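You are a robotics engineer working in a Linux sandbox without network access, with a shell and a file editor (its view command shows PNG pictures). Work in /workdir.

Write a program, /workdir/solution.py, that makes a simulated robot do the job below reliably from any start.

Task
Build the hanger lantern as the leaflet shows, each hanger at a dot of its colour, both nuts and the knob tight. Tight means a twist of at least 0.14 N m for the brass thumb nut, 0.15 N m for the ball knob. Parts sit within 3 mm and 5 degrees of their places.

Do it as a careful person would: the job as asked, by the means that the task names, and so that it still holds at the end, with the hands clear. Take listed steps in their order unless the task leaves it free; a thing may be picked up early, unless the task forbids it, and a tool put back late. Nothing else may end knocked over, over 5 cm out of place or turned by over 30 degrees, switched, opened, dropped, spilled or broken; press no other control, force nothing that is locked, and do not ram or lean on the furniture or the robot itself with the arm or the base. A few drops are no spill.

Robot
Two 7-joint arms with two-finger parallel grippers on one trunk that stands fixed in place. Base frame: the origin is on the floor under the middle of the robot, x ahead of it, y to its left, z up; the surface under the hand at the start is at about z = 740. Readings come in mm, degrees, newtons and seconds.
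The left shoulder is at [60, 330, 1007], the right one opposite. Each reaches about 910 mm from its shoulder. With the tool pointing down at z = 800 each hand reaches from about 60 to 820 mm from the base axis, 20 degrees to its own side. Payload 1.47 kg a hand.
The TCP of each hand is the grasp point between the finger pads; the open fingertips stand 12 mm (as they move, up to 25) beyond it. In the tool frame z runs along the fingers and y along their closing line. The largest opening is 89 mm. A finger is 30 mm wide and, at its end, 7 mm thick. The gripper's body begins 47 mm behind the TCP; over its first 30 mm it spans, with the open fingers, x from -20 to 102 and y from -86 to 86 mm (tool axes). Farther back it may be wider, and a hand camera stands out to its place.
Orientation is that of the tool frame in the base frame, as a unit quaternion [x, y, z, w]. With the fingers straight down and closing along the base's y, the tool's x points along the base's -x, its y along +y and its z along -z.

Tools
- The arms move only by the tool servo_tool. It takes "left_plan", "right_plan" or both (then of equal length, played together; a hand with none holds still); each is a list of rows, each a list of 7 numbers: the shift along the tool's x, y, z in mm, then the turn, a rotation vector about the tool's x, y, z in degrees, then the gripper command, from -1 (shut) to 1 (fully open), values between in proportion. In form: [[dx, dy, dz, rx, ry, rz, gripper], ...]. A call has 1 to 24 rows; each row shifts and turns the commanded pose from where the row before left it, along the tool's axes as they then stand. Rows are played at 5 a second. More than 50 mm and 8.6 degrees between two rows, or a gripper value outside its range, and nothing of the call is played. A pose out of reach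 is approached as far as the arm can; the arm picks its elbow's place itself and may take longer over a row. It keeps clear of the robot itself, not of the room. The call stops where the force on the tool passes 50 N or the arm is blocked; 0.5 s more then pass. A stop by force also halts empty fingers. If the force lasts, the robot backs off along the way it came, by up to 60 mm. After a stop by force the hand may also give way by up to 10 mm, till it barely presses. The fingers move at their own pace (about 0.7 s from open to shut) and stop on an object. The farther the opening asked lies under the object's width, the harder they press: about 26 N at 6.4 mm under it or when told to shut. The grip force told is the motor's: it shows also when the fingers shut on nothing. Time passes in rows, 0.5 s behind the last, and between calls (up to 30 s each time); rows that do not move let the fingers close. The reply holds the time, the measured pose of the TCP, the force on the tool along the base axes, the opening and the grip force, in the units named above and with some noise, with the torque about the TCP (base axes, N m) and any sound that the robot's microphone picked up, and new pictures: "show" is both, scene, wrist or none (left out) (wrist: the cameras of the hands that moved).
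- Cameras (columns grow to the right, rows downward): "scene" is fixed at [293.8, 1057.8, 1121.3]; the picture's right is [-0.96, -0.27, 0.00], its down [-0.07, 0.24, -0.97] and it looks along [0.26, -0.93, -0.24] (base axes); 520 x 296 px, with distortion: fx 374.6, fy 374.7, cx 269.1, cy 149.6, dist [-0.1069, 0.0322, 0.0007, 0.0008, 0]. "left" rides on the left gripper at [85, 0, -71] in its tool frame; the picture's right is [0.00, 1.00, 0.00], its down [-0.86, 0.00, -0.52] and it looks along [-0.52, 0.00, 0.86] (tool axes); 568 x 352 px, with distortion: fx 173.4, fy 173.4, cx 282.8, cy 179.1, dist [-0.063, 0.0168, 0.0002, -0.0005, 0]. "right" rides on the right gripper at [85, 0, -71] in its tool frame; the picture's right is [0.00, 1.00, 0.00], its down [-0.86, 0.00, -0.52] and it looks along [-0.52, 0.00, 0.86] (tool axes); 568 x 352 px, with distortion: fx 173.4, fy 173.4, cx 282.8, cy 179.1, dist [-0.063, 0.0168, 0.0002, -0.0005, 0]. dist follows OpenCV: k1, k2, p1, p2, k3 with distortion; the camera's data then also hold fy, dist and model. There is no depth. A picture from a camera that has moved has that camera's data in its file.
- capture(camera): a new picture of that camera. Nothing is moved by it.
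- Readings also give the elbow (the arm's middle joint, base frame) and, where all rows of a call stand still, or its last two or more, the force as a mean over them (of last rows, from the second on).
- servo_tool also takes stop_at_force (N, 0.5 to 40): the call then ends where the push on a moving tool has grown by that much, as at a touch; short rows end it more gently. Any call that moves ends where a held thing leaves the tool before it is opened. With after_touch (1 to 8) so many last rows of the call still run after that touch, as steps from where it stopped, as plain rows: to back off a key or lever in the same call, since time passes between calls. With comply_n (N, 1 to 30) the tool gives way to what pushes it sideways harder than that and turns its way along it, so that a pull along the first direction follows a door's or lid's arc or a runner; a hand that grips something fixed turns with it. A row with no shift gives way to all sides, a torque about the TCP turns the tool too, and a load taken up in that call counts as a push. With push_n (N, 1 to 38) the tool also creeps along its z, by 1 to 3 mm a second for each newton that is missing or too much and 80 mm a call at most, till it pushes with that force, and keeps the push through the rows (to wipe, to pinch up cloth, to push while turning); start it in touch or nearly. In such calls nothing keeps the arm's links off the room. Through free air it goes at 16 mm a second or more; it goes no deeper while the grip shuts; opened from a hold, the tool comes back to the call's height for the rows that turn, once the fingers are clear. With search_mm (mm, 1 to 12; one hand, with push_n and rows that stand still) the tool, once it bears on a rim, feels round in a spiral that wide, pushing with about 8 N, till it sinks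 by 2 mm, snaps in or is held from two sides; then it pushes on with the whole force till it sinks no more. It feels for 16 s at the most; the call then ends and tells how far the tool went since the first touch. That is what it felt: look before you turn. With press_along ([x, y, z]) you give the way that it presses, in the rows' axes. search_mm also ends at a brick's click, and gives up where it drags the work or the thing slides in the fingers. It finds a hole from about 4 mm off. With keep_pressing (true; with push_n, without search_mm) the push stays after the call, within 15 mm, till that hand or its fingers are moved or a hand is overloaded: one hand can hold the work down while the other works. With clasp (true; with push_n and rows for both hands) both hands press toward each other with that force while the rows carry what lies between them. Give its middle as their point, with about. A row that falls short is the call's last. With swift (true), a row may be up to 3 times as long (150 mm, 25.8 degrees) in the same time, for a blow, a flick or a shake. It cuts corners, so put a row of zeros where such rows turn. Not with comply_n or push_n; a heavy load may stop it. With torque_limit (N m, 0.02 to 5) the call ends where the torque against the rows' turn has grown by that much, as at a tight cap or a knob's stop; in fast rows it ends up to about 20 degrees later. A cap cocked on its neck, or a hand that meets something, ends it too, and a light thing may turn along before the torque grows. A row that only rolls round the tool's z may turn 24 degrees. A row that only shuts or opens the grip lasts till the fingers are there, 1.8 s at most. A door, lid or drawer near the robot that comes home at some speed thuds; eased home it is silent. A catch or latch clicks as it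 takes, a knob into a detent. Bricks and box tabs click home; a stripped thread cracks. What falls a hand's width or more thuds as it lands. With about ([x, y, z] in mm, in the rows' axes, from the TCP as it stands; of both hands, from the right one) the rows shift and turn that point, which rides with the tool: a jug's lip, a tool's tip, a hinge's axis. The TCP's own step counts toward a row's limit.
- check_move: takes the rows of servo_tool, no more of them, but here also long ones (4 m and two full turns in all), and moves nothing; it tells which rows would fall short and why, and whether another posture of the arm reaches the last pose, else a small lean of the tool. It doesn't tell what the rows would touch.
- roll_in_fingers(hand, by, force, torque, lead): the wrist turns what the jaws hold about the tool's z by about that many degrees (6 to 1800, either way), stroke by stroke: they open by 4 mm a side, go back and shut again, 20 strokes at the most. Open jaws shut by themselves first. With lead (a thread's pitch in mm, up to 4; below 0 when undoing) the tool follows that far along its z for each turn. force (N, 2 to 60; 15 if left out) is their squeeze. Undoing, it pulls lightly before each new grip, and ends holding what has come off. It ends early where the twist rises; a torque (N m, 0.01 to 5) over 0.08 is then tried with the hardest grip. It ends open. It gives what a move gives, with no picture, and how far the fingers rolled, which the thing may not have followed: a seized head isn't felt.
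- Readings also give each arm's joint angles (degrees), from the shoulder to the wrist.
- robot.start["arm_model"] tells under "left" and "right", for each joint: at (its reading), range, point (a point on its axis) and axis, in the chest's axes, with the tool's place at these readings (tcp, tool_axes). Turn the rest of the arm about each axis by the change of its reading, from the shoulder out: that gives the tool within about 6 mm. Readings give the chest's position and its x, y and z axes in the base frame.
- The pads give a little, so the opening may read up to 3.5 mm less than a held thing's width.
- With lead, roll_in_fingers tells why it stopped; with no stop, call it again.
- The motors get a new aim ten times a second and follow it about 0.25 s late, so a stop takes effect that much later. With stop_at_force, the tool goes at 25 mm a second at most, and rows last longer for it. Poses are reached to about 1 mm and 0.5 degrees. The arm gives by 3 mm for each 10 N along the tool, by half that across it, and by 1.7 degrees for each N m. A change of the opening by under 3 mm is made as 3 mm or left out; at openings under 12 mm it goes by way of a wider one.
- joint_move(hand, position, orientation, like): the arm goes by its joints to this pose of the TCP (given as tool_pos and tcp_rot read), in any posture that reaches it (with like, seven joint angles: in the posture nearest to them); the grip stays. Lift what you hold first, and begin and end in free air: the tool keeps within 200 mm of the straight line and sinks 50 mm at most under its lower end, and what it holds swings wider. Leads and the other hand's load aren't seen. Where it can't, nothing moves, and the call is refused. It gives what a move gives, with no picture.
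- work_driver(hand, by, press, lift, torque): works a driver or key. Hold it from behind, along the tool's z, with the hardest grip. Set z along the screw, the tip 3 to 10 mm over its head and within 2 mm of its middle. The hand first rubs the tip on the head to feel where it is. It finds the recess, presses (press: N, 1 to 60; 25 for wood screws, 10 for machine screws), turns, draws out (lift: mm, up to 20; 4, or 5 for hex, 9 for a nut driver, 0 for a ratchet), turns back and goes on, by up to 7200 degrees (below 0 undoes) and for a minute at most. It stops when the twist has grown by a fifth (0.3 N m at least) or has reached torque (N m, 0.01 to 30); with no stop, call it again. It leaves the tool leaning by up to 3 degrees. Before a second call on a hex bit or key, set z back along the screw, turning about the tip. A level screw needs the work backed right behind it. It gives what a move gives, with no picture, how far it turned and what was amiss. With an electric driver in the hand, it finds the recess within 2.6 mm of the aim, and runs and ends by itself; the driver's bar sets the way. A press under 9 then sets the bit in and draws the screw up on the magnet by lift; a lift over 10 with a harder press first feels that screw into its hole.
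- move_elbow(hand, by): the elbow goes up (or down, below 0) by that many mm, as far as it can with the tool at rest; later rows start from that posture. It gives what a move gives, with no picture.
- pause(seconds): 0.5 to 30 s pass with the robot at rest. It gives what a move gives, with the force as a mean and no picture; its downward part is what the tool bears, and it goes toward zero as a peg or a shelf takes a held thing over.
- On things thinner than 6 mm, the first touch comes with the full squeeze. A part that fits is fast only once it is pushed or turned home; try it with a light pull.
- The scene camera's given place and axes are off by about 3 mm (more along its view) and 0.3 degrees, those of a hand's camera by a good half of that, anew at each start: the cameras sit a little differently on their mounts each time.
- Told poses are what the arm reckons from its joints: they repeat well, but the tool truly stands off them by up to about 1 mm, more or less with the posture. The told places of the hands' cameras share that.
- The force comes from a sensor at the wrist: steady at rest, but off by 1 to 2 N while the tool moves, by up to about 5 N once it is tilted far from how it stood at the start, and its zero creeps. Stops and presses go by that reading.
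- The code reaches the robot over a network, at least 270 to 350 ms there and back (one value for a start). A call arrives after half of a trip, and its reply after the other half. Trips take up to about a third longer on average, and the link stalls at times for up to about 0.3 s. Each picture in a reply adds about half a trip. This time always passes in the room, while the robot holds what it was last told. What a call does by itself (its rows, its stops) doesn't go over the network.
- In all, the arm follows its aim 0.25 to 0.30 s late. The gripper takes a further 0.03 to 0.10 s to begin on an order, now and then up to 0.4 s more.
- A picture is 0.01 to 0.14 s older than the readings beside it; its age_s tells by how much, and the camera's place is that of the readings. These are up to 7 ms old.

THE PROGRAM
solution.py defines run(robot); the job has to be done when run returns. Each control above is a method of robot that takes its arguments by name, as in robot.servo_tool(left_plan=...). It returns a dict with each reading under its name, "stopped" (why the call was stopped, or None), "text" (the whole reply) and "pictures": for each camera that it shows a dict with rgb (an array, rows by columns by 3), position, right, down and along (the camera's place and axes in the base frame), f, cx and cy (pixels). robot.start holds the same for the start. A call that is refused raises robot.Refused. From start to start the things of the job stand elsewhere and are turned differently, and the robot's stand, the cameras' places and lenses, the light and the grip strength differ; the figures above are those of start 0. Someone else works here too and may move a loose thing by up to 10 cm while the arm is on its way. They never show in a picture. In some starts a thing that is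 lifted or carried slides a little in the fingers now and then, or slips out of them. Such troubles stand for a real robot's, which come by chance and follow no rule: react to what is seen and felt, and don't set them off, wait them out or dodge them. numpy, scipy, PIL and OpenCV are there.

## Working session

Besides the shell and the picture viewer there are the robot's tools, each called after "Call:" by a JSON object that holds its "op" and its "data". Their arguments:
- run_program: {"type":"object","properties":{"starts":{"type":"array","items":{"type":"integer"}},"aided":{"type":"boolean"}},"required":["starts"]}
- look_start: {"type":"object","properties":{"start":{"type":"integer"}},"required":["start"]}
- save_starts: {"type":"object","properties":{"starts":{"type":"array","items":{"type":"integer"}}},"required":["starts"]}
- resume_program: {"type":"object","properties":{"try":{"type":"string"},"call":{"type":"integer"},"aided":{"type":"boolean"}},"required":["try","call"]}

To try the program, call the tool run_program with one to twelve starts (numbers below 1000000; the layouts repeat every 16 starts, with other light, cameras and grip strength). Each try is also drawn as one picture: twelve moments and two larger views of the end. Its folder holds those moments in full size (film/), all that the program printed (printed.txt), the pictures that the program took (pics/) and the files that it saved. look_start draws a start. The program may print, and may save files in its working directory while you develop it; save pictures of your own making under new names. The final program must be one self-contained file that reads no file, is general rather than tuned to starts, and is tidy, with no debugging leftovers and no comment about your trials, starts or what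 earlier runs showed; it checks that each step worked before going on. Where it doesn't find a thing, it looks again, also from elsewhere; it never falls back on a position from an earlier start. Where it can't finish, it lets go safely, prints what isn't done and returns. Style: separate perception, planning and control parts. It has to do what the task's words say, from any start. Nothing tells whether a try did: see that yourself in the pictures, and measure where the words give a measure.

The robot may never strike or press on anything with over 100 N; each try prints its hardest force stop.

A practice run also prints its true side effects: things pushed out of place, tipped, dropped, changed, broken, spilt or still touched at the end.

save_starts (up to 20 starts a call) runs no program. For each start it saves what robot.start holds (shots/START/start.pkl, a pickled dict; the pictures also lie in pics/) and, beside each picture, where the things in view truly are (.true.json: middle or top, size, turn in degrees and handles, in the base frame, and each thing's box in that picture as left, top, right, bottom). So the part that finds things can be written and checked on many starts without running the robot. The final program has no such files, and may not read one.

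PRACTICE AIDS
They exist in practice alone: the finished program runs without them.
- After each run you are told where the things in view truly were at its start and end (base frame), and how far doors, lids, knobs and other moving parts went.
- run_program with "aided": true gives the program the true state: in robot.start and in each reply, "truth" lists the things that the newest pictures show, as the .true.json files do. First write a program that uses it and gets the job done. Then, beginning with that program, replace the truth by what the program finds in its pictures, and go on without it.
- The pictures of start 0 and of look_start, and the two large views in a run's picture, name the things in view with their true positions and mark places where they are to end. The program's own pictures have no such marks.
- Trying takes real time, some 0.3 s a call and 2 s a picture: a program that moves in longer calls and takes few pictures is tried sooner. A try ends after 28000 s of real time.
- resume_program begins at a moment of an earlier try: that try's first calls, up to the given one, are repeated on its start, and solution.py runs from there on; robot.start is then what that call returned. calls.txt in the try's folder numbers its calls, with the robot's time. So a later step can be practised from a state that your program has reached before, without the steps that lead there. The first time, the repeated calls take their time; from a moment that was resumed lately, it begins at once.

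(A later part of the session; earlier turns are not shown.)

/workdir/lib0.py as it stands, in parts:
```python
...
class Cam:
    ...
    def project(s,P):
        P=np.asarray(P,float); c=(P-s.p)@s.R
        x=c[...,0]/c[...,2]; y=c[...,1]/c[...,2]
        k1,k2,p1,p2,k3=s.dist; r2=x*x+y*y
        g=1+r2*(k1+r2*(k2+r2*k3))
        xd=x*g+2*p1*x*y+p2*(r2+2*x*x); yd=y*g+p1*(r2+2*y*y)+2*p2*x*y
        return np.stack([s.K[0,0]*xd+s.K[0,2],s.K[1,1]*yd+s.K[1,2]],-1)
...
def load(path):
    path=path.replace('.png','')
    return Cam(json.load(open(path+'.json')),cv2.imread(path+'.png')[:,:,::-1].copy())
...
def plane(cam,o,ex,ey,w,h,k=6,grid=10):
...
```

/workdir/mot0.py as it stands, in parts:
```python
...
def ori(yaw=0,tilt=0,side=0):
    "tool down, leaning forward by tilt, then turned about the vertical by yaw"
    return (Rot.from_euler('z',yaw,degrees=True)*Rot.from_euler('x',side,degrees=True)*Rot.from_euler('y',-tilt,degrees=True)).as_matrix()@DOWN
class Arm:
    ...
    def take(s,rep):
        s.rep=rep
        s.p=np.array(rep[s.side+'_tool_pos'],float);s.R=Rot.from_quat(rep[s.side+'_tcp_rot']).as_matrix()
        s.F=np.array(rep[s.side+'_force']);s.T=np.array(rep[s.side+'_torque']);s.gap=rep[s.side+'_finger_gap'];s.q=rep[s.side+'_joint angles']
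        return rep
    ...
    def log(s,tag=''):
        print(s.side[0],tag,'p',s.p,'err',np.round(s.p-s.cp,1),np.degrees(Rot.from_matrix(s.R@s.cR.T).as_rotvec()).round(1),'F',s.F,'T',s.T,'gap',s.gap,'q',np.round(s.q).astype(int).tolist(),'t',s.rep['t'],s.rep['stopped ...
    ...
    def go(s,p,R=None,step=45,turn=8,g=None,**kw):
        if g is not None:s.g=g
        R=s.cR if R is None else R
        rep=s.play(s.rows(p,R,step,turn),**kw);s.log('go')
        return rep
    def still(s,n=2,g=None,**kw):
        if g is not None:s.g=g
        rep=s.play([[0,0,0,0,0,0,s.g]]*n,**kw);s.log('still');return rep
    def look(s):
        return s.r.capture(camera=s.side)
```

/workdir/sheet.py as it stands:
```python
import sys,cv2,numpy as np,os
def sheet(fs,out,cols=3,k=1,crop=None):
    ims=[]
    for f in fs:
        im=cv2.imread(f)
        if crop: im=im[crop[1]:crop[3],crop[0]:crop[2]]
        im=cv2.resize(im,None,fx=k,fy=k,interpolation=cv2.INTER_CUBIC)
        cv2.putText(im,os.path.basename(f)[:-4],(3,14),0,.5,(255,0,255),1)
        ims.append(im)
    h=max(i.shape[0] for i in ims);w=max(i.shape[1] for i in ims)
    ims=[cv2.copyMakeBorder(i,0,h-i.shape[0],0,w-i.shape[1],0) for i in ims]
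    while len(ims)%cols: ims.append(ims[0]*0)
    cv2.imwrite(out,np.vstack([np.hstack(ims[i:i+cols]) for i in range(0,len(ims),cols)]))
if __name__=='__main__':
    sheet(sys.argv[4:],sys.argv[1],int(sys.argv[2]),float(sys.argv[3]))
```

View /workdir/v/a.png

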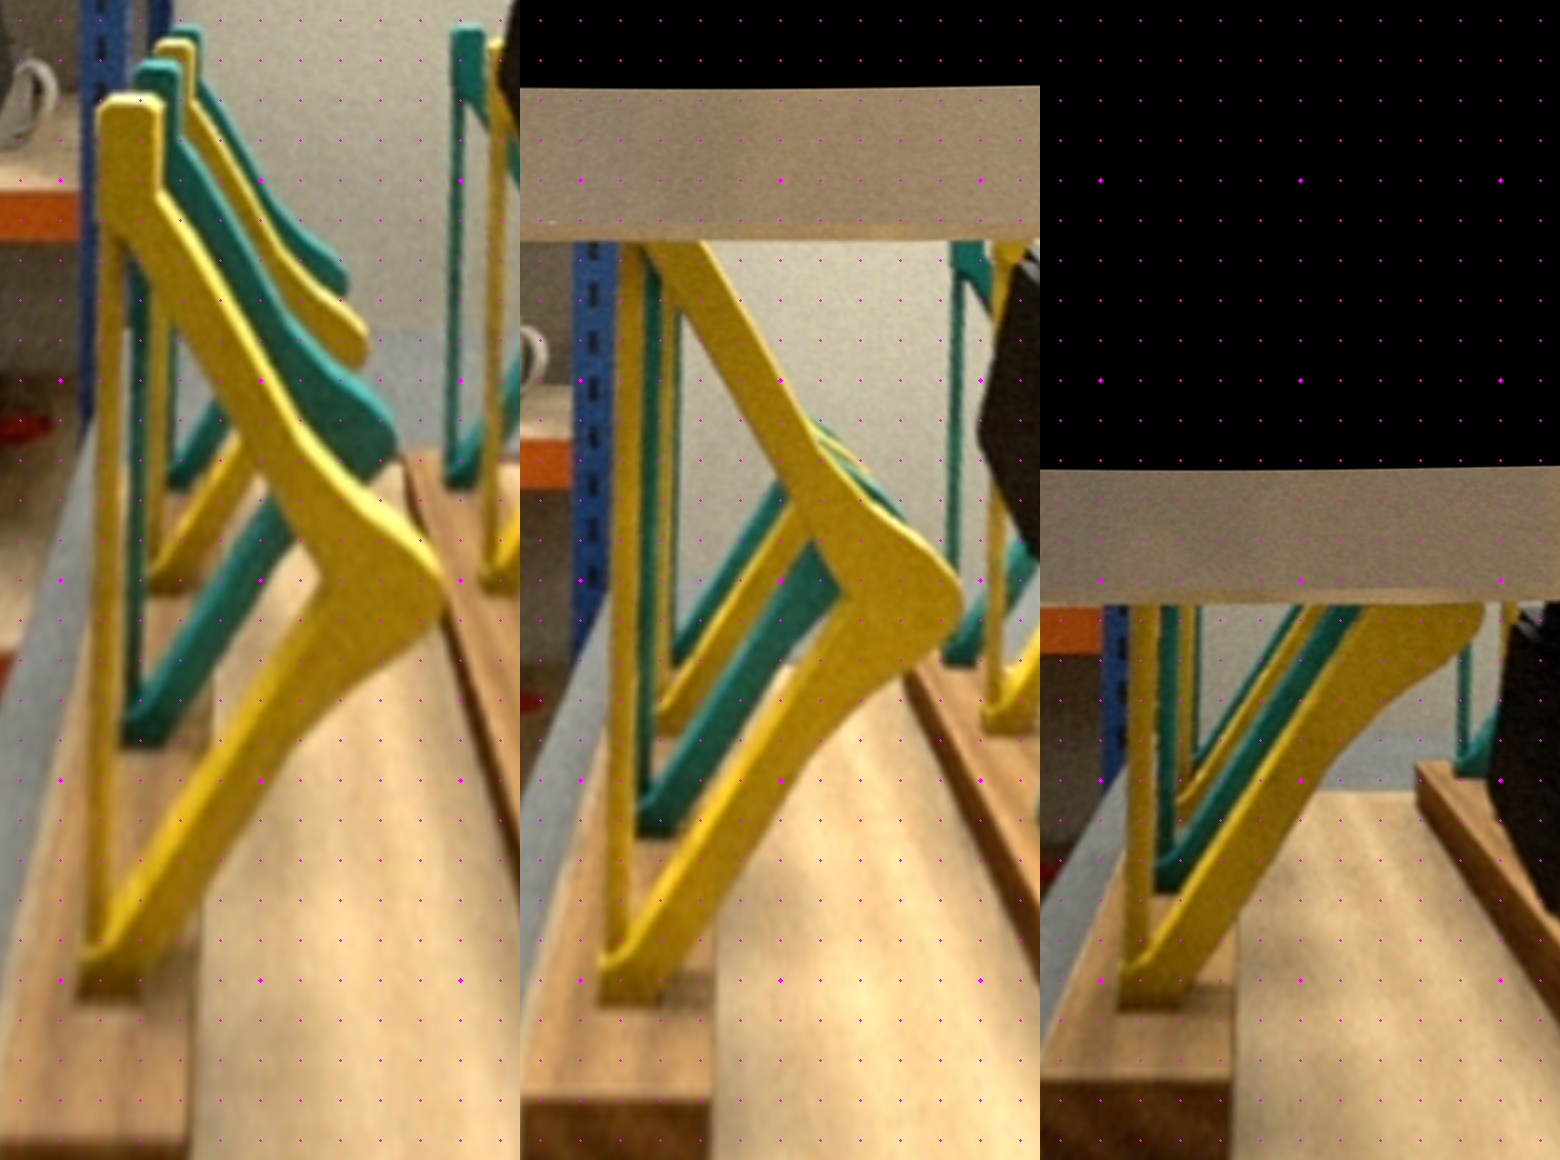

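View /workdir/v/b.png

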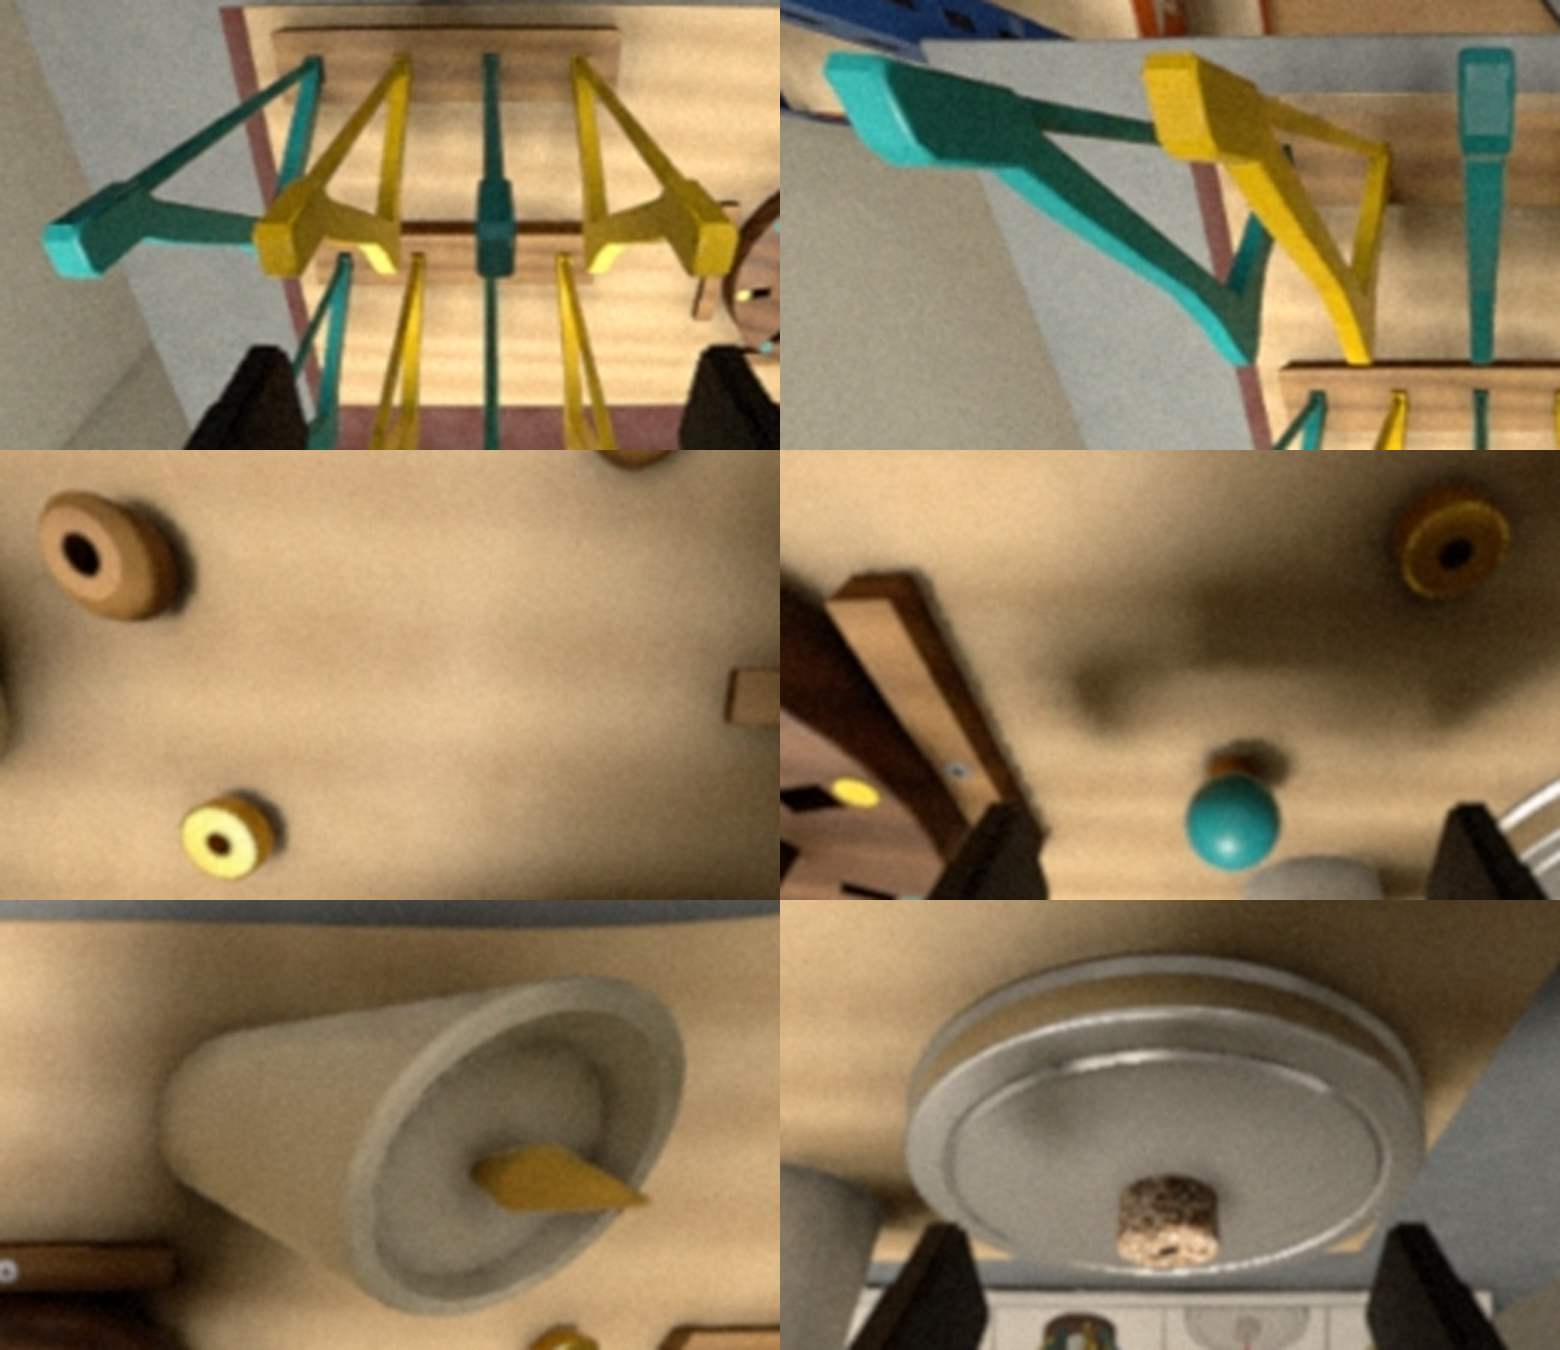

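```bash
cd /workdir; cat > kin0.py <<'EOF'
import numpy as np
from scipy.spatial.transform import Rotation as Rot
DOWN=np.diag([-1.,1.,-1.])
def rot(axis,deg):
    return Rot.from_rotvec(np.asarray(axis,float)*np.radians(deg)).as_matrix()
def lean(az,tilt,spin=180):
    return rot([0,0,1],az)@rot([0,1,0],-tilt)@rot([0,0,1],spin)@DOWN
class Kin:
    def __init__(s,start,side):
        m=start['arm_model'][side];C=np.array(start['chest axes']).T;c=np.array(start['chest position'])
        s.at=np.array(m['at']);s.lim=np.array(m['range'])
        s.pt=np.array(m['point'])@C.T+c;s.ax=np.array(m['axis'])@C.T;s.ax/=np.linalg.norm(s.ax,axis=1,keepdims=True)
        s.p0=C@np.array(m['tcp'])+c;s.R0=C@np.array(m['tool_axes']).T
        s.K=np.array([[[0,-a[2],a[1]],[a[2],0,-a[0]],[-a[1],a[0],0]] for a in s.ax]);s.K2=s.K@s.K
    def fk(s,q):
        d=np.radians(q-s.at)
        Rs=np.eye(3)+np.sin(d)[:,None,None]*s.K+(1-np.cos(d))[:,None,None]*s.K2
        R=np.eye(3);t=np.zeros(3);P=np.empty((7,3));A=np.empty((7,3))
        for i in range(7):
            P[i]=R@s.pt[i]+t;A[i]=R@s.ax[i]
            R=R@Rs[i];t=P[i]-R@s.pt[i]
        return R@s.p0+t,R@s.R0,P,A
    def ik(s,p,R,q,like=None,n=80):
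        q=np.array(q,float);like=q.copy() if like is None else np.array(like,float)
        for i in range(n):
            pp,RR,P,A=s.fk(q)
            e=np.r_[p-pp,200*Rot.from_matrix(R@RR.T).as_rotvec()]
            J=np.vstack([np.cross(A,pp-P).T,200*A.T])
            G=J.T@np.linalg.inv(J@J.T+25*np.eye(6))
            dq=G@e
            if i<n//2: dq+=0.2*(np.eye(7)-G@J)@(np.radians(like-q)*[0,0,1,0,.2,0,0])
            elif np.linalg.norm(e)<.2:break
            dq=np.degrees(dq);dq*=min(1,15/max(np.abs(dq).max(),1e-9))
            q=np.clip(q+dq,s.lim[:,0]+2,s.lim[:,1]-2)
        return q,np.linalg.norm(e)
EOF
python3 -c "
from kin0 import *
import pickle
st=pickle.load(open('shots/0/start.pkl','rb'))
L=Kin(st,'left');R=Kin(st,'right')
print(L.fk(np.array([-34.5, 53.0, 46.1, 78.8, -53.8, 31.4, -157.0]))[0],[823.5, 351.1, 899.8])
print(L.fk(np.array([-40.9, 58.4, 50.4, 65.1, -47.5, 19.3, -175.0]))[0],[881.7,469.5,1013.3])
np.set_printoptions(precision=1,suppress=True)
seed=[0,0,0,100,0,70,0]
for p,o in [([566,3,860],(0,55)),([566,3,860],(0,70)),([666,-47,860],(0,55)),([516,3,860],(0,55)),([666,-47,1020],(0,55)),([340,73,830],(-45,55)),([340,73,830],(-90,55)),([820,299,870],(0,55)),([852,120,770],(-15,30))]:
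    print(p,o,L.ik(np.array(p),lean(*o),seed))
print(R.ik(np.array([430,-100,1120]),lean(90,80),[45,0,0,100,0,70,0]))
print(R.ik(np.array([430,-100,1120]),lean(60,80),[45,0,0,100,0,70,0]))
"
cat > solution.py <<'EOF'
import sys; sys.path.insert(0,'/workdir')
from mot0 import *
from kin0 import *
np.set_printoptions(precision=1,suppress=True)
def jm(robot,A,p,R,seed):
    K=Kin(robot.start,A.side);q,e=K.ik(np.array(p,float),R,seed);print('ik',q,e)
    A.take(robot.joint_move(hand=A.side,position=list(map(float,p)),orientation=Rot.from_matrix(R).as_quat().tolist(),like=q.tolist()))
    A.cp=np.array(p,float);A.cR=R;A.log('jm')
def run(robot):
    L=Arm(robot,'left');Rr=Arm(robot,'right')
    L.go([560,150,1100],ori())
    Rr.go([400,-260,1150],ori())
    jm(robot,Rr,[480,-20,1130],lean(60,90),[45,0,0,100,0,70,0])
    Rr.still(2,show='both')
    for g in (1,0,-0.5):
        L.go([560,120,1110],ori(60),g=g);L.still(3);Rr.look()
    L.go([560,120,1110],ori(150));L.still(2);Rr.look()
    L.go([560,120,1030],ori(150));L.still(2);Rr.look()
    L.go([560,120,1110],ori(240));L.still(2);Rr.look()
    L.go([560,120,1030],ori(240));L.still(2);Rr.look()
    L.still(2,show='wrist')
    L.still(4,g=-1,show='wrist')
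    print(L.rep['text'])
    print(robot.check_move(left_plan=[[0,0,-200,0,0,0,1]])['text'])
    print(robot.check_move(left_plan=[[0,0,20,0,0,0,1]]))
EOF
```

```text
[823.22663544 350.62979154 899.83801315] [823.5, 351.1, 899.8]
[ 881.15329099  469.47469741 1013.95393984] [881.7, 469.5, 1013.3]
[566, 3, 860] (0, 55) (array([  40.4,   21.1,   -1.4,  120.1, -104.5,   31.8,  132.4]), np.float64(0.02235426415225498))
[566, 3, 860] (0, 70) (array([  44.4,   23.7,   -0.1,  123.9, -120.4,   49.5,  150.5]), np.float64(0.01965277297595146))
[666, -47, 860] (0, 55) (array([ 42. ,  38.1,  -7.7,  95.1, -90.5,  25.6, 117. ]), np.float64(0.022404360627932107))
[516, 3, 860] (0, 55) (array([  43.7,   15.5,    0.2,  128. , -103.4,   35.7,  135.1]), np.float64(0.020534449722779204))
[666, -47, 1020] (0, 55) (array([ 41.2,  23.5,  -5.5,  95.2, -66.3,  30.2,  87.6]), np.float64(0.014235574546772383))
[340, 73, 830] (-45, 55) (array([ 42.3,  21.8,  -3.4, 174.6,  -5.8, -71.5,  -0.5]), np.float64(0.004182438145321606))
[340, 73, 830] (-90, 55) (array([  22.4,   -2.1,   -1.4,  156.9,   91.5,   49.9, -148.7]), np.float64(0.014881778696400972))
[820, 299, 870] (0, 55) (array([  6.9,  45.7,  -4.7,  97.1,   3.4, -17.6,   1.6]), np.float64(0.005647813897808493))
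[852, 120, 770] (-15, 30) (array([14.7, 71.8,  0.3, 48.1, -0.3, 30.2, -0.1]), np.float64(0.00014846785901232224))
(array([  14.3,  -16.8,  -13.6,  136.3,   78.5,   82. , -119. ]), np.float64(0.018581054761629988))
(array([ 84.2, -64.8, -48.2, 161.1,  36.2, -10. , -77.9]), np.float64(0.03139467163702798))
```

Call:
{"op": "run_program", "data": {"starts": [0], "aided": true}}

```text
start 0: the program ran to its end; ended at 41 s after 29 calls; force stops 0; side effects: none; picture: runs/005_start0/film.png
truly, at the start (base frame, mm): battery candle middle [425.0, 74.0, 799.0], turned -23.0 degrees; frosted sleeve middle [667.0, 210.0, 816.0], turned -90.0 degrees; wooden bead middle [405.0, 138.0, 757.0], turned 82.0 degrees; wooden bead middle [381.0, 244.0, 757.0], turned -171.0 degrees; slotted disc middle [434.0, 399.0, 790.0], turned -18.0 degrees; yellow hanger middle [453.0, -220.0, 877.0], turned 0.0 degrees; teal hanger middle [453.0, -275.0, 877.0], turned 0.0 degrees; yellow hanger middle [453.0, -330.0, 877.0], turned 0.0 degrees; teal hanger middle [453.0, -385.0, 877.0], turned 0.0 degrees; yellow hanger middle [593.0, -220.0, 877.0], turned 0.0 degrees; teal hanger middle [593.0, -275.0, 877.0], turned 0.0 degrees; yellow hanger middle [593.0, -330.0, 877.0], turned 0.0 degrees; teal hanger middle [593.0, -385.0, 877.0], turned 0.0 degrees; tin lid middle [642.0, 353.0, 766.0], turned -90.0 degrees; brass thumb nut middle [506.0, 222.0, 755.0], turned 137.0 degrees; brass thumb nut middle [464.0, 144.0, 755.0], turned -61.0 degrees
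truly, at the end (base frame, mm): battery candle middle [425.0, 74.0, 799.0], turned -23.0 degrees; frosted sleeve middle [667.0, 210.0, 816.0], turned -90.0 degrees; wooden bead middle [405.0, 138.0, 757.0], turned 82.0 degrees; wooden bead middle [381.0, 244.0, 757.0], turned -171.0 degrees; slotted disc middle [434.0, 399.0, 790.0], turned -18.0 degrees; yellow hanger middle [453.0, -220.0, 877.0], turned 0.0 degrees; teal hanger middle [453.0, -275.0, 877.0], turned 0.0 degrees; yellow hanger middle [453.0, -330.0, 877.0], turned 0.0 degrees; teal hanger middle [453.0, -385.0, 877.0], turned 0.0 degrees; yellow hanger middle [593.0, -220.0, 877.0], turned 0.0 degrees; teal hanger middle [593.0, -275.0, 877.0], turned 0.0 degrees; yellow hanger middle [593.0, -330.0, 877.0], turned 0.0 degrees; teal hanger middle [593.0, -385.0, 877.0], turned 0.0 degrees; tin lid middle [642.0, 353.0, 766.0], turned -90.0 degrees; brass thumb nut middle [506.0, 222.0, 755.0], turned 137.0 degrees; brass thumb nut middle [464.0, 144.0, 755.0], turned -61.0 degrees
the last pose from here; it does with the tool turned by [-8.0, -13.0, 0.0] degrees about the base axes)
{'stopped': None, 'text': 'every row is in reach', 'every row is in reach': '', 'truth': [{'name': 'battery candle', 'centre': [425.0, 74.0, 799.0], 'size': [45.0, 45.0, 100.0], 'yaw': -23.0, 'tilt': 0, 'foot_top_z': [749.0, 849.0]}, {'name': 'frosted sleeve', 'centre': [667.0, 210.0, 816.0], 'size': [58.0, 58.0, 135.0], 'yaw': -90.0, 'tilt': 0, 'foot_top_z': [749.0, 884.0]}, {'name': 'wooden bead', 'centre': [405.0, 138.0, 757.0], 'size': [21.0, 21.0, 16.0], 'yaw': 82.0, 'tilt': 0, 'foot_top_z': [749.0, 765.0]}, {'name': 'wooden bead', 'centre': [381.0, 244.0, 757.0], 'size': [21.0, 21.0, 16.0], 'yaw': -171.0, 'tilt':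 0, 'foot_top_z': [749.0, 765.0]}, {'name': 'slotted disc', 'centre': [434.0, 399.0, 790.0], 'size': [152.0, 152.0, 66.0], 'yaw': -18.0, 'tilt': 0, 'foot_top_z': [757.0, 823.0]}, {'name': 'yellow hanger', 'centre': [453.0, -220.0, 877.0], 'size': [92.0, 10.0, 250.0], 'yaw': 0.0, 'tilt': 1, 'foot_top_z': [751.0, 1003.0]}, {'name': 'teal hanger', 'centre': [453.0, -275.0, 877.0], 'size': [92.0, 10.0, 250.0], 'yaw': 0.0, 'tilt': 1, 'foot_top_z': [751.0, 1003.0]}, {'name': 'yellow hanger', 'centre': [453.0, -330.0, 877.0], 'size': [92.0, 10.0, 250.0], 'yaw': 0.0, 'tilt': 1, 'foot_top_z': [751.0, 1003.0]}, {'name': 'teal hanger', 'centre': [453.0, -385.0, 877.0], 'size': [92.0, 10.0, 250.0], 'yaw': 0.0, 'tilt': 1, 'foot_top_z': [751.0, 1003.0]}, {'name': 'yellow hanger', 'centre': [593.0, -220.0, 877.0], 'size': [92.0, 10.0, 250.0], 'yaw': 0.0, 'tilt': 1, 'foot_top_z': [751.0, 1003.0]}, {'name': 'teal hanger', 'centre': [593.0, -275.0, 877.0], 'size': [92.0, 10.0, 250.0], 'yaw': 0.0, 'tilt': 1, 'foot_top_z': [751.0, 1003.0]}, {'name': 'yellow hanger', 'centre': [593.0, -330.0, 877.0], 'size': [92.0, 10.0, 250.0], 'yaw': 0.0, 'tilt': 1, 'foot_top_z': [751.0, 1003.0]}, {'name': 'teal hanger', 'centre': [593.0, -385.0, 877.0], 'size': [92.0, 10.0, 250.0], 'yaw': 0.0, 'tilt': 1, 'foot_top_z': [751.0, 1003.0]}, {'name': 'tin lid', 'centre': [642.0, 353.0, 766.0], 'size': [167.0, 167.0, 34.0], 'yaw': -90.0, 'tilt': 0, 'foot_top_z': [749.0, 783.0]}, {'name': 'brass thumb nut', 'centre': [506.0, 222.0, 755.0], 'size': [20.0, 20.0, 12.0], 'yaw': 137.0, 'tilt': 0, 'foot_top_z': [749.0, 761.0]}, {'name': 'brass thumb nut', 'centre': [464.0, 144.0, 755.0], 'size': [20.0, 20.0, 12.0], 'yaw': -61.0, 'tilt': 0, 'foot_top_z': [749.0, 761.0]}], 'pictures': {}}
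```

```bash
cd /workdir; cut -c1-220 runs/005_start0/printed.txt | head -24;  ls runs/005_start0/pics/*.png | xargs -n1 basename | tr '\n' ' '; rm v/a.png; python3 sheet.py v/a.png 3 0.9 $(ls runs/005_start0/pics/*.png | tail -n +4)
```

```text
l go p [ 559.9  149.5 1099.5] err [-0.1 -0.5 -0.5] [-0.2  0.2 -0. ] F [ 0.3 -0.2  0.1] T [0.  0.1 0. ] gap 88.7 q [22, 12, -3, 81, 1, 88, -161] t 1.5 
r go p [ 399.6 -260.4 1150.3] err [-0.4 -0.4  0.3] [ 0.1 -0.1  0.1] F [-0.1  0.   0. ] T [-0. -0. -0.] gap 88.7 q [65, -32, -36, 108, -18, 97, -149] t 3.0 
ik [ 126.4  -84.5  -62.4  147.7   38.7  -38.8 -105.4] 0.043012174053074885
r jm p [ 480.1  -20.1 1129.6] err [ 0.1 -0.1 -0.4] [ 0.  -0.   0.1] F [ 1.5 -2.1  2.6] T [-0.3  0.2  0.4] gap 88.7 q [45, -21, -18, 141, 127, 40, -142] t 6.9 
r still p [ 480.  -20. 1130.] err [0. 0. 0.] [ 0.  -0.   0.1] F [ 1.4 -2.   2.6] T [-0.3  0.2  0.4] gap 88.7 q [45, -21, -18, 141, 127, 40, -142] t 8.1 
l go p [ 559.6  119.6 1109.9] err [-0.4 -0.4 -0.1] [-0.1  0.1  0. ] F [-0.3  0.1 -0.2] T [-0.  -0.1 -0. ] gap 88.7 q [27, 15, -6, 75, 2, 90, -98] t 10.9 
l still p [ 559.7  119.7 1110. ] err [-0.3 -0.3 -0. ] [-0.1  0.1 -0.2] F [-0.1  0.1 -0.3] T [-0. -0. -0.] gap 88.7 q [27, 15, -6, 75, 2, 90, -98] t 12.4 
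l go p [ 559.7  119.7 1110. ] err [-0.3 -0.3  0. ] [-0.1  0.1 -0.2] F [-0.2  0.   0.2] T [ 0. -0.  0.] gap 44.4 q [27, 15, -6, 75, 2, 90, -98] t 14.4 
l still p [ 559.7  119.7 1110. ] err [-0.3 -0.3  0. ] [-0.1  0.1 -0.2] F [-0.4  0.1  0. ] T [-0.  -0.1  0. ] gap 44.4 q [27, 15, -6, 75, 2, 90, -98] t 15.8 
l go p [ 559.7  119.7 1110. ] err [-0.3 -0.3  0. ] [-0.1  0.1 -0.2] F [-0.1  0.   0. ] T [ 0. -0.  0.] gap 22.3 q [27, 15, -6, 75, 2, 90, -98] t 17.5 
l still p [ 559.7  119.7 1110. ] err [-0.3 -0.3  0. ] [-0.1  0.1 -0.2] F [-0.4  0.   0.1] T [ 0.  -0.1 -0. ] gap 22.3 q [27, 15, -6, 75, 2, 90, -98] t 19.0 
l go p [ 560.1  119.4 1109.3] err [ 0.1 -0.6 -0.7] [ 0.1  0.1 -0.1] F [-0.3  0.   0.3] T [ 0.  -0.1  0. ] gap 22.3 q [33, 15, -12, 75, 3, 90, -9] t 22.7 
l still p [ 560.2  119.6 1109.2] err [ 0.2 -0.4 -0.8] [ 0.1  0.1 -0.3] F [-0.4  0.1  0.1] T [-0.  -0.1  0. ] gap 22.3 q [33, 15, -12, 75, 3, 90, -9] t 24.0 
l go p [ 559.7  120.  1030.4] err [-0.3  0.   0.4] [ 0.1  0.1 -0.3] F [-0.2 -0.2  0.1] T [ 0. -0.  0.] gap 22.3 q [33, 13, -12, 91, 3, 77, -9] t 25.7 
l still p [ 559.9  120.2 1030. ] err [-0.1  0.2 -0. ] [ 0.1  0.1 -0.3] F [-0.6  0.1 -0.1] T [-0.  -0.1  0. ] gap 22.3 q [33, 13, -12, 91, 3, 77, -9] t 26.9 
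l go p [ 560.1  119.3 1110. ] err [ 0.1 -0.7  0. ] [ 0.1 -0.2 -0.1] F [-0.4  0.3 -0.2] T [-0.1 -0.1  0. ] gap 22.3 q [41, 15, -23, 75, 6, 90, 79] t 30.6 
l still p [ 560.2  119.4 1110. ] err [ 0.2 -0.6  0. ] [ 0.1 -0.2 -0.3] F [ 0.   0.  -0.3] T [ 0. -0.  0.] gap 22.3 q [41, 15, -23, 75, 6, 90, 79] t 31.9 
l go p [ 560.7  119.9 1030.7] err [ 0.7 -0.1  0.7] [ 0.1 -0.2 -0.3] F [-0.4 -0.3 -0.2] T [ 0.  -0.1  0. ] gap 22.3 q [42, 14, -22, 91, 5, 77, 79] t 34.4 
l still p [ 559.3  119.3 1029.5] err [-0.7 -0.7 -0.5] [ 0.1 -0.2 -0.3] F [-0.3 -0.4 -0.1] T [ 0.1 -0.1  0. ] gap 22.3 q [42, 13, -22, 91, 5, 76, 79] t 36.5 
l still p [ 559.5  119.4 1029.8] err [-0.5 -0.6 -0.2] [ 0.1 -0.2 -0.3] F [-0.3 -0.2 -0.2] T [ 0.1 -0.   0. ] gap 22.3 q [42, 13, -22, 91, 5, 76, 79] t 38.2 
l still p [ 559.5  119.4 1029.8] err [-0.5 -0.6 -0.2] [ 0.1 -0.2 -0.3] F [-0.4  0.1 -0.1] T [-0.  -0.1 -0. ] gap 0.0 q [42, 13, -22, 91, 5, 76, 79] t 40.2 
t: 40.2
left_tool_pos: [559.5, 119.4, 1029.8]
left_tcp_rot: [0.867, 0.498, 0.002, 0.0]
000_left.png 000_right.png 000_scene.png 005_right.png 005_scene.png 008_right.png 012_right.png 015_right.png 019_right.png 022_right.png 026_right.png 030_right.png 031_left.png 032_left.png 
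```

View /workdir/v/a.png

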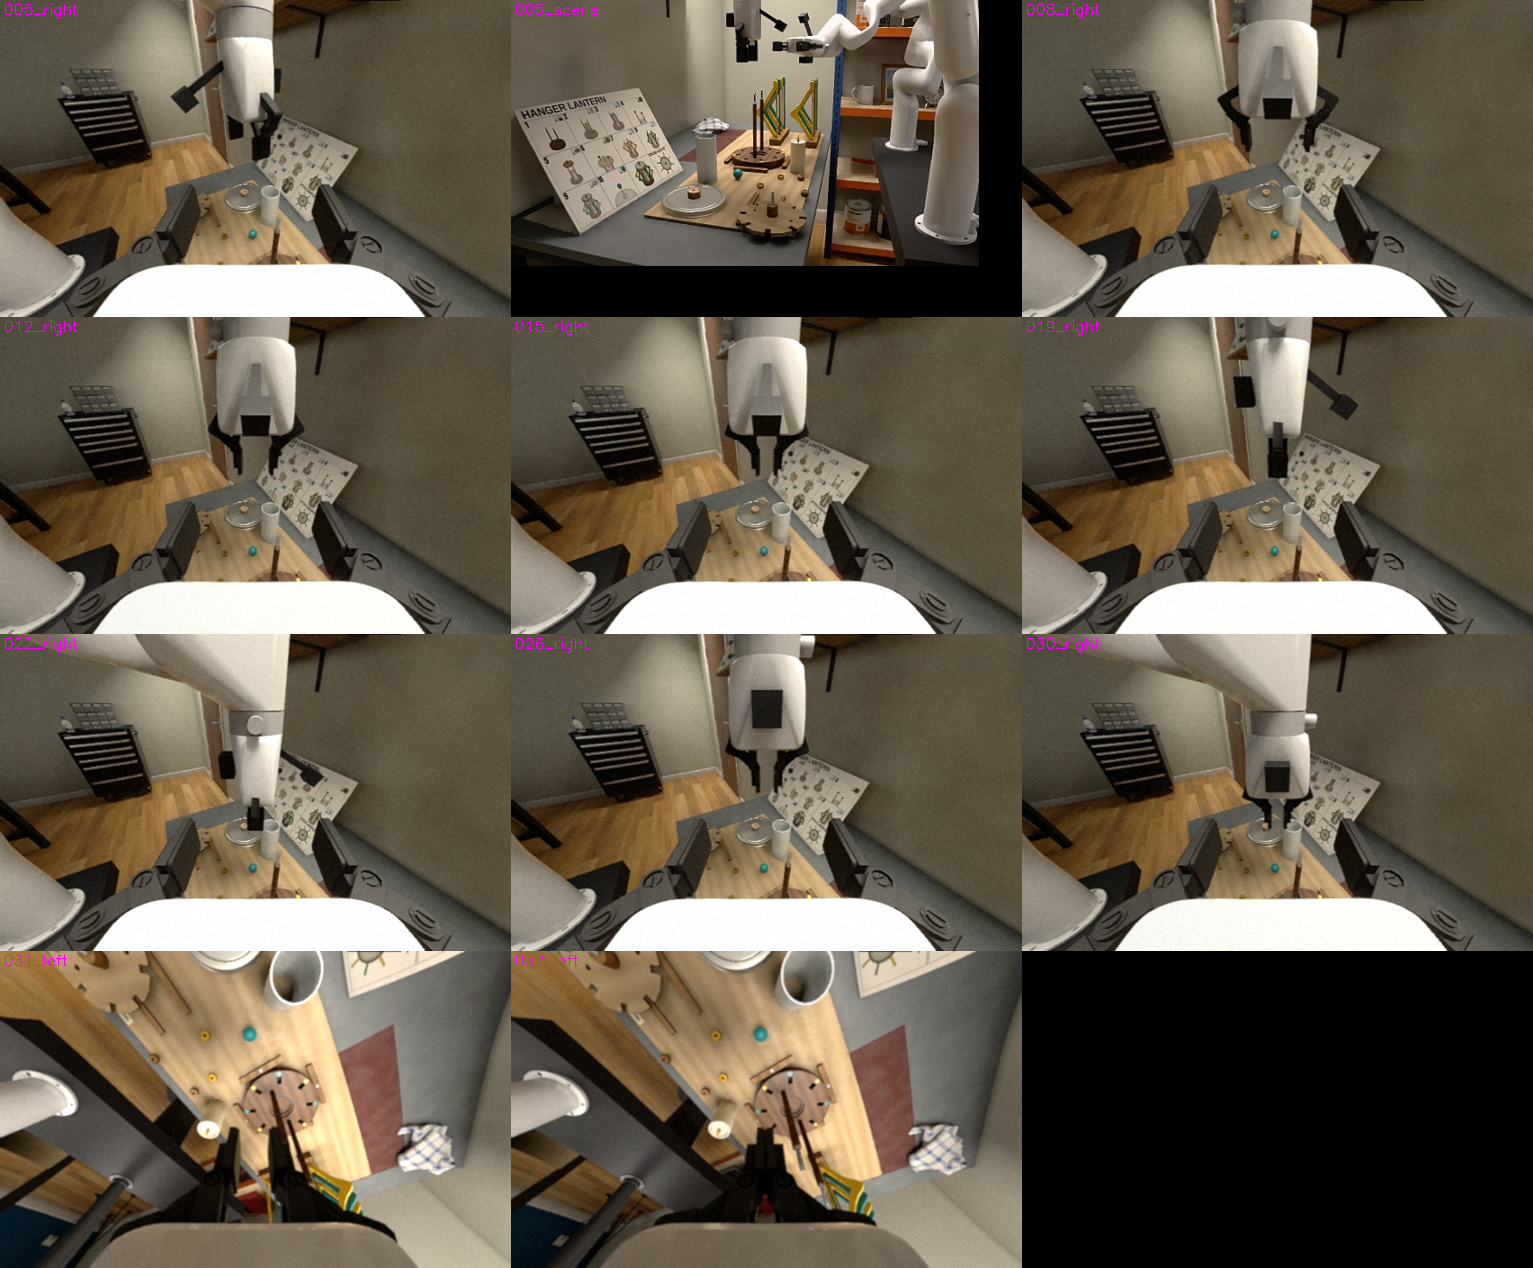

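```bash
cd /workdir; rm v/a.png; python3 -c "
from lib0 import *
from mot0 import ori
P='runs/005_start0/pics/'
def v(n,yaw,z,ax):
    R=ori(yaw);o=np.array([559.7,119.7,z])+R[:,2]*-80
    return np.clip(plane(load(P+n),o,R[:,ax],R[:,2],200 if ax else 220,240,k=3)*1.5,0,255).astype(np.uint8)
a=[v('008_right',60,1110,1),v('026_right',240,1110,1),v('019_right',150,1109.2,0)]
cv2.imwrite('v/a.png',np.hstack(a))
"
```

```text
(no output)
```

View /workdir/v/a.png

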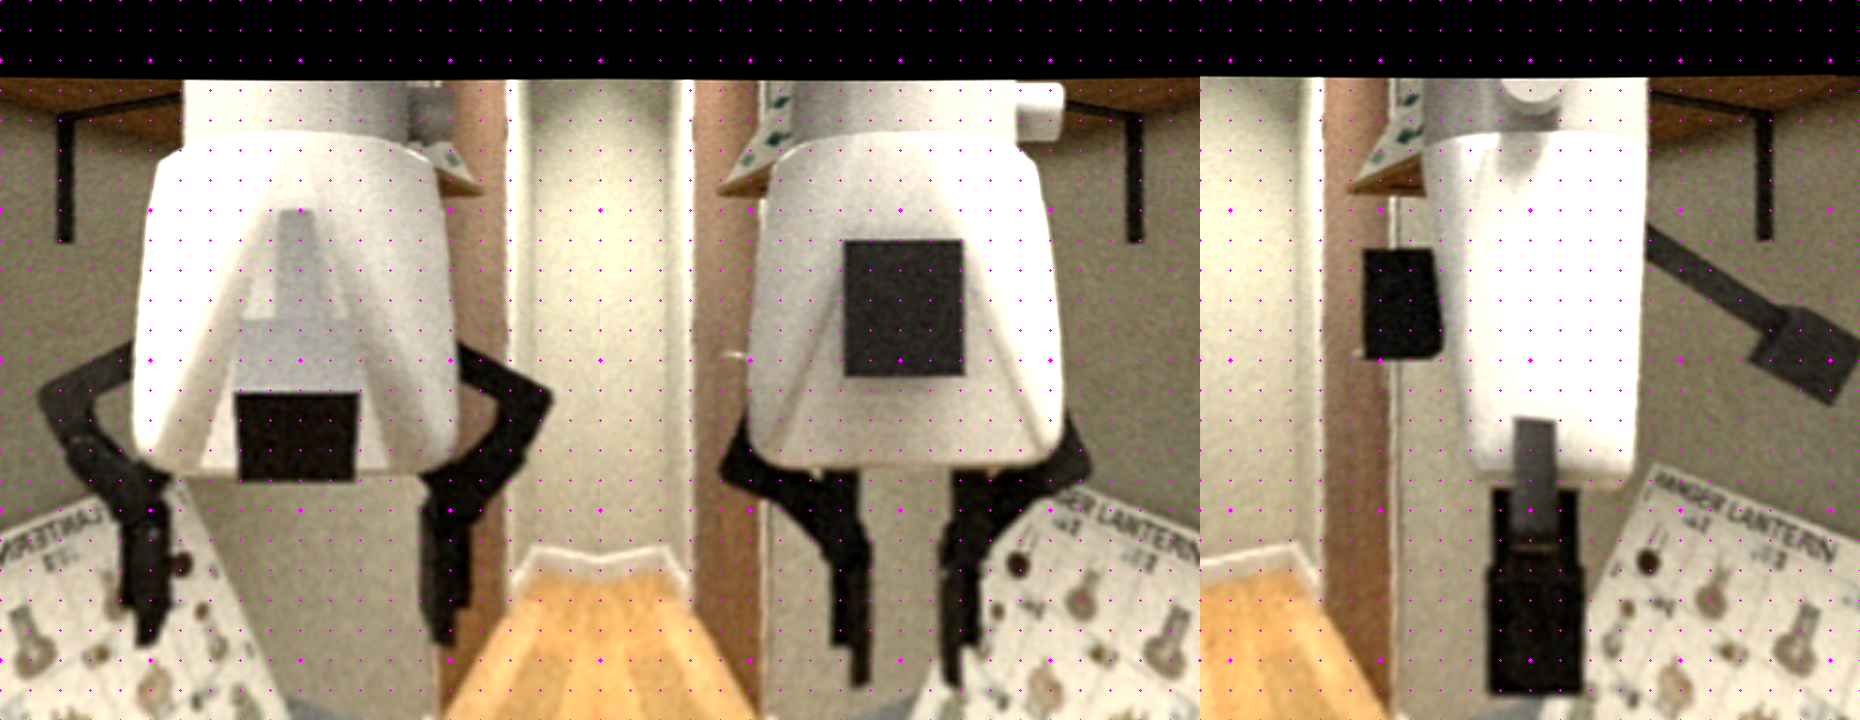

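```bash
cd /workdir; cat >> lib0.py <<'EOF'
from scipy.optimize import least_squares
from scipy.ndimage import map_coordinates, gaussian_filter1d
def circle(c,r,n=24):
    a=np.arange(n)*2*np.pi/n
    return np.array(c,float)+r*np.c_[np.cos(a),np.sin(a),0*a], np.c_[-np.sin(a),np.cos(a),0*a]
def seg(a,b,n=6):
    a=np.array(a,float);b=np.array(b,float);t=(np.arange(n)+1)/(n+1)
    return a+t[:,None]*(b-a),np.tile((b-a)/np.linalg.norm(b-a),(n,1))
def edges(cam,P,T,reach):
    uv=cam.project(P);t=cam.project(P+.05*T)-uv;t/=np.linalg.norm(t,axis=1,keepdims=True)+1e-12
    n=np.c_[t[:,1],-t[:,0]]
    s=np.arange(-reach-2,reach+2.01,.25)
    pr=0
    for o in (-.7,0,.7):
        q=(uv[:,None]+s[None,:,None]*n[:,None]+o*t[:,None]).astype(np.float32)
        pr=pr+cv2.remap(cam.rgb.astype(np.float32),q[...,0],q[...,1],cv2.INTER_CUBIC)/3
    g=np.linalg.norm(gaussian_filter1d(pr,2.4,axis=1,order=1),axis=2)*4
    w=g*np.exp(-.5*(s/reach)**2*.7);w[:,:8]=0;w[:,-8:]=0
    w[:,1:-1]*=(g[:,1:-1]>=g[:,:-2])&(g[:,1:-1]>=g[:,2:])
    k=np.clip(w.argmax(1),1,len(s)-2);i=np.arange(len(k))
    a,b,c=g[i,k-1],g[i,k],g[i,k+1]
    d=s[k]+.25*np.clip((a-c)/(2*(a-2*b+c)-1e-9),-1,1)
    h,W=cam.rgb.shape[:2]
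    ok=(w[i,k]>3)&(uv[:,0]>3)&(uv[:,1]>3)&(uv[:,0]<W-4)&(uv[:,1]<h-4)&(((P-cam.p)@cam.R[:,2])>10)
    return uv+d[:,None]*n,n,ok*np.minimum(1,b/10)
def moved(cam,m):
    import copy
    c=copy.copy(cam);c.p=cam.p+cam.R@m[:3];c.R=cam.R@Rot.from_rotvec(np.array(m[3:6]),degrees=True).as_matrix();return c
def fit(views,x0,sig,reaches=(4,3,2,1.5),draw=None):
    "views(x)->list of (cam,P,T)"
    x=np.array(x0,float);x0=x.copy();sig=np.array(sig,float)
    for r in reaches:
        E=[edges(c,P,T,r) for c,P,T in views(x)]
        def res(x):
            return np.concatenate([((c.project(P)-e)*n).sum(1)*w/.3 for (c,P,T),(e,n,w) in zip(views(x),E)]+[(x-x0)/sig*.3])
        o=least_squares(res,x,loss='cauchy',f_scale=r/1.5,x_scale=sig);x=o.x
    if draw:
        ims=[]
        for (c,P,T),(e,n,w) in zip(views(x),E):
            uv=c.project(P);lo=np.maximum(uv.min(0)-8,0).astype(int);hi=np.minimum(uv.max(0)+8,c.rgb.shape[1::-1]).astype(int)
            k=480/max(hi-lo);im=cv2.resize(c.rgb[lo[1]:hi[1],lo[0]:hi[0],::-1],None,fx=k,fy=k,interpolation=cv2.INTER_CUBIC)
            for p in uv: cv2.circle(im,tuple(((p-lo+.5)*k).astype(int)),1,(255,0,255),-1)
            ims.append(cv2.copyMakeBorder(im,0,482-im.shape[0],0,482-im.shape[1],0))
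        while len(ims)%min(3,len(ims)):ims.append(ims[0]*0)
        cv2.imwrite(draw,np.vstack([np.hstack(ims[i:i+3]) for i in range(0,len(ims),3)]))
    r=o.fun[:-len(x)];r=r[r!=0]*.3
    return x,np.median(np.abs(r))
def cat(l): return np.vstack([a for a,b in l]),np.vstack([b for a,b in l])
def cyl(cam,c,r,z0,z1,n=8):
    d=np.array(c[:2])-cam.p[:2];D=np.linalg.norm(d);d/=D;s=np.array([-d[1],d[0]])
    k=min(r/D,.99)
    return [seg([*(c[:2]+r*(g*s*np.sqrt(1-k*k)-k*d)),z0],[*(c[:2]+r*(g*s*np.sqrt(1-k*k)-k*d)),z1],n) for g in (1,-1)]
def rz(a): return Rot.from_euler('z',a,degrees=True).as_matrix()
EOF
cat > m1.py <<'EOF'
from lib0 import *
np.set_printoptions(precision=2,suppress=True,linewidth=200)
P='runs/004_start0/pics/'
cams=[load(P+n) for n in ['000_left','002_left','004_left','010_left','012_left']]+[load('runs/005_start0/pics/031_left')]
names='x y z yaw rdot dot s0 s1 sw r1 rpost pr'.split()
def views(x):
    out=[]
    for c in cams:
        c=moved(c,x[12:18]);l=[];o=x[:3]
        for k in range(8):
            R=rz(x[3]+22.5+45*k)
            l.append(circle(o+R@[x[4],0,0],x[5],16))
            q=[o+R@v for v in ([x[6],-x[8],0],[x[7],-x[8],0],[x[7],x[8],0],[x[6],x[8],0])]
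            l+=[seg(q[i],q[(i+1)%4],3) for i in range(4)]
        l.append(circle(o,x[9],40))
        for s in (1,-1): l+=cyl(c,o+rz(x[3])@[0,s*x[10],0],x[11],o[2]+20,o[2]+170,20)
        out.append((c,*cat(l)))
    return out
x,e=fit(views,[566.5,3.5,778,0,81.5,5,59,74.5,5.3,30,46,4.5]+[0]*6,[5]*12+[1.5]*3+[.15]*3,draw='v/a.png')
print(dict(zip(names,x.round(2).tolist())),x[12:],e)
EOF
python3 m1.py
```

```text
{'x': 566.94, 'y': 4.27, 'z': 778.73, 'yaw': 0.16, 'rdot': 82.01, 'dot': 5.23, 's0': 60.32, 's1': 75.77, 'sw': 4.41, 'r1': 30.49, 'rpost': 46.12, 'pr': 5.38} [-0.07 -0.05 -2.41 -0.24  0.2   0.17] 0.23239072288579324
```

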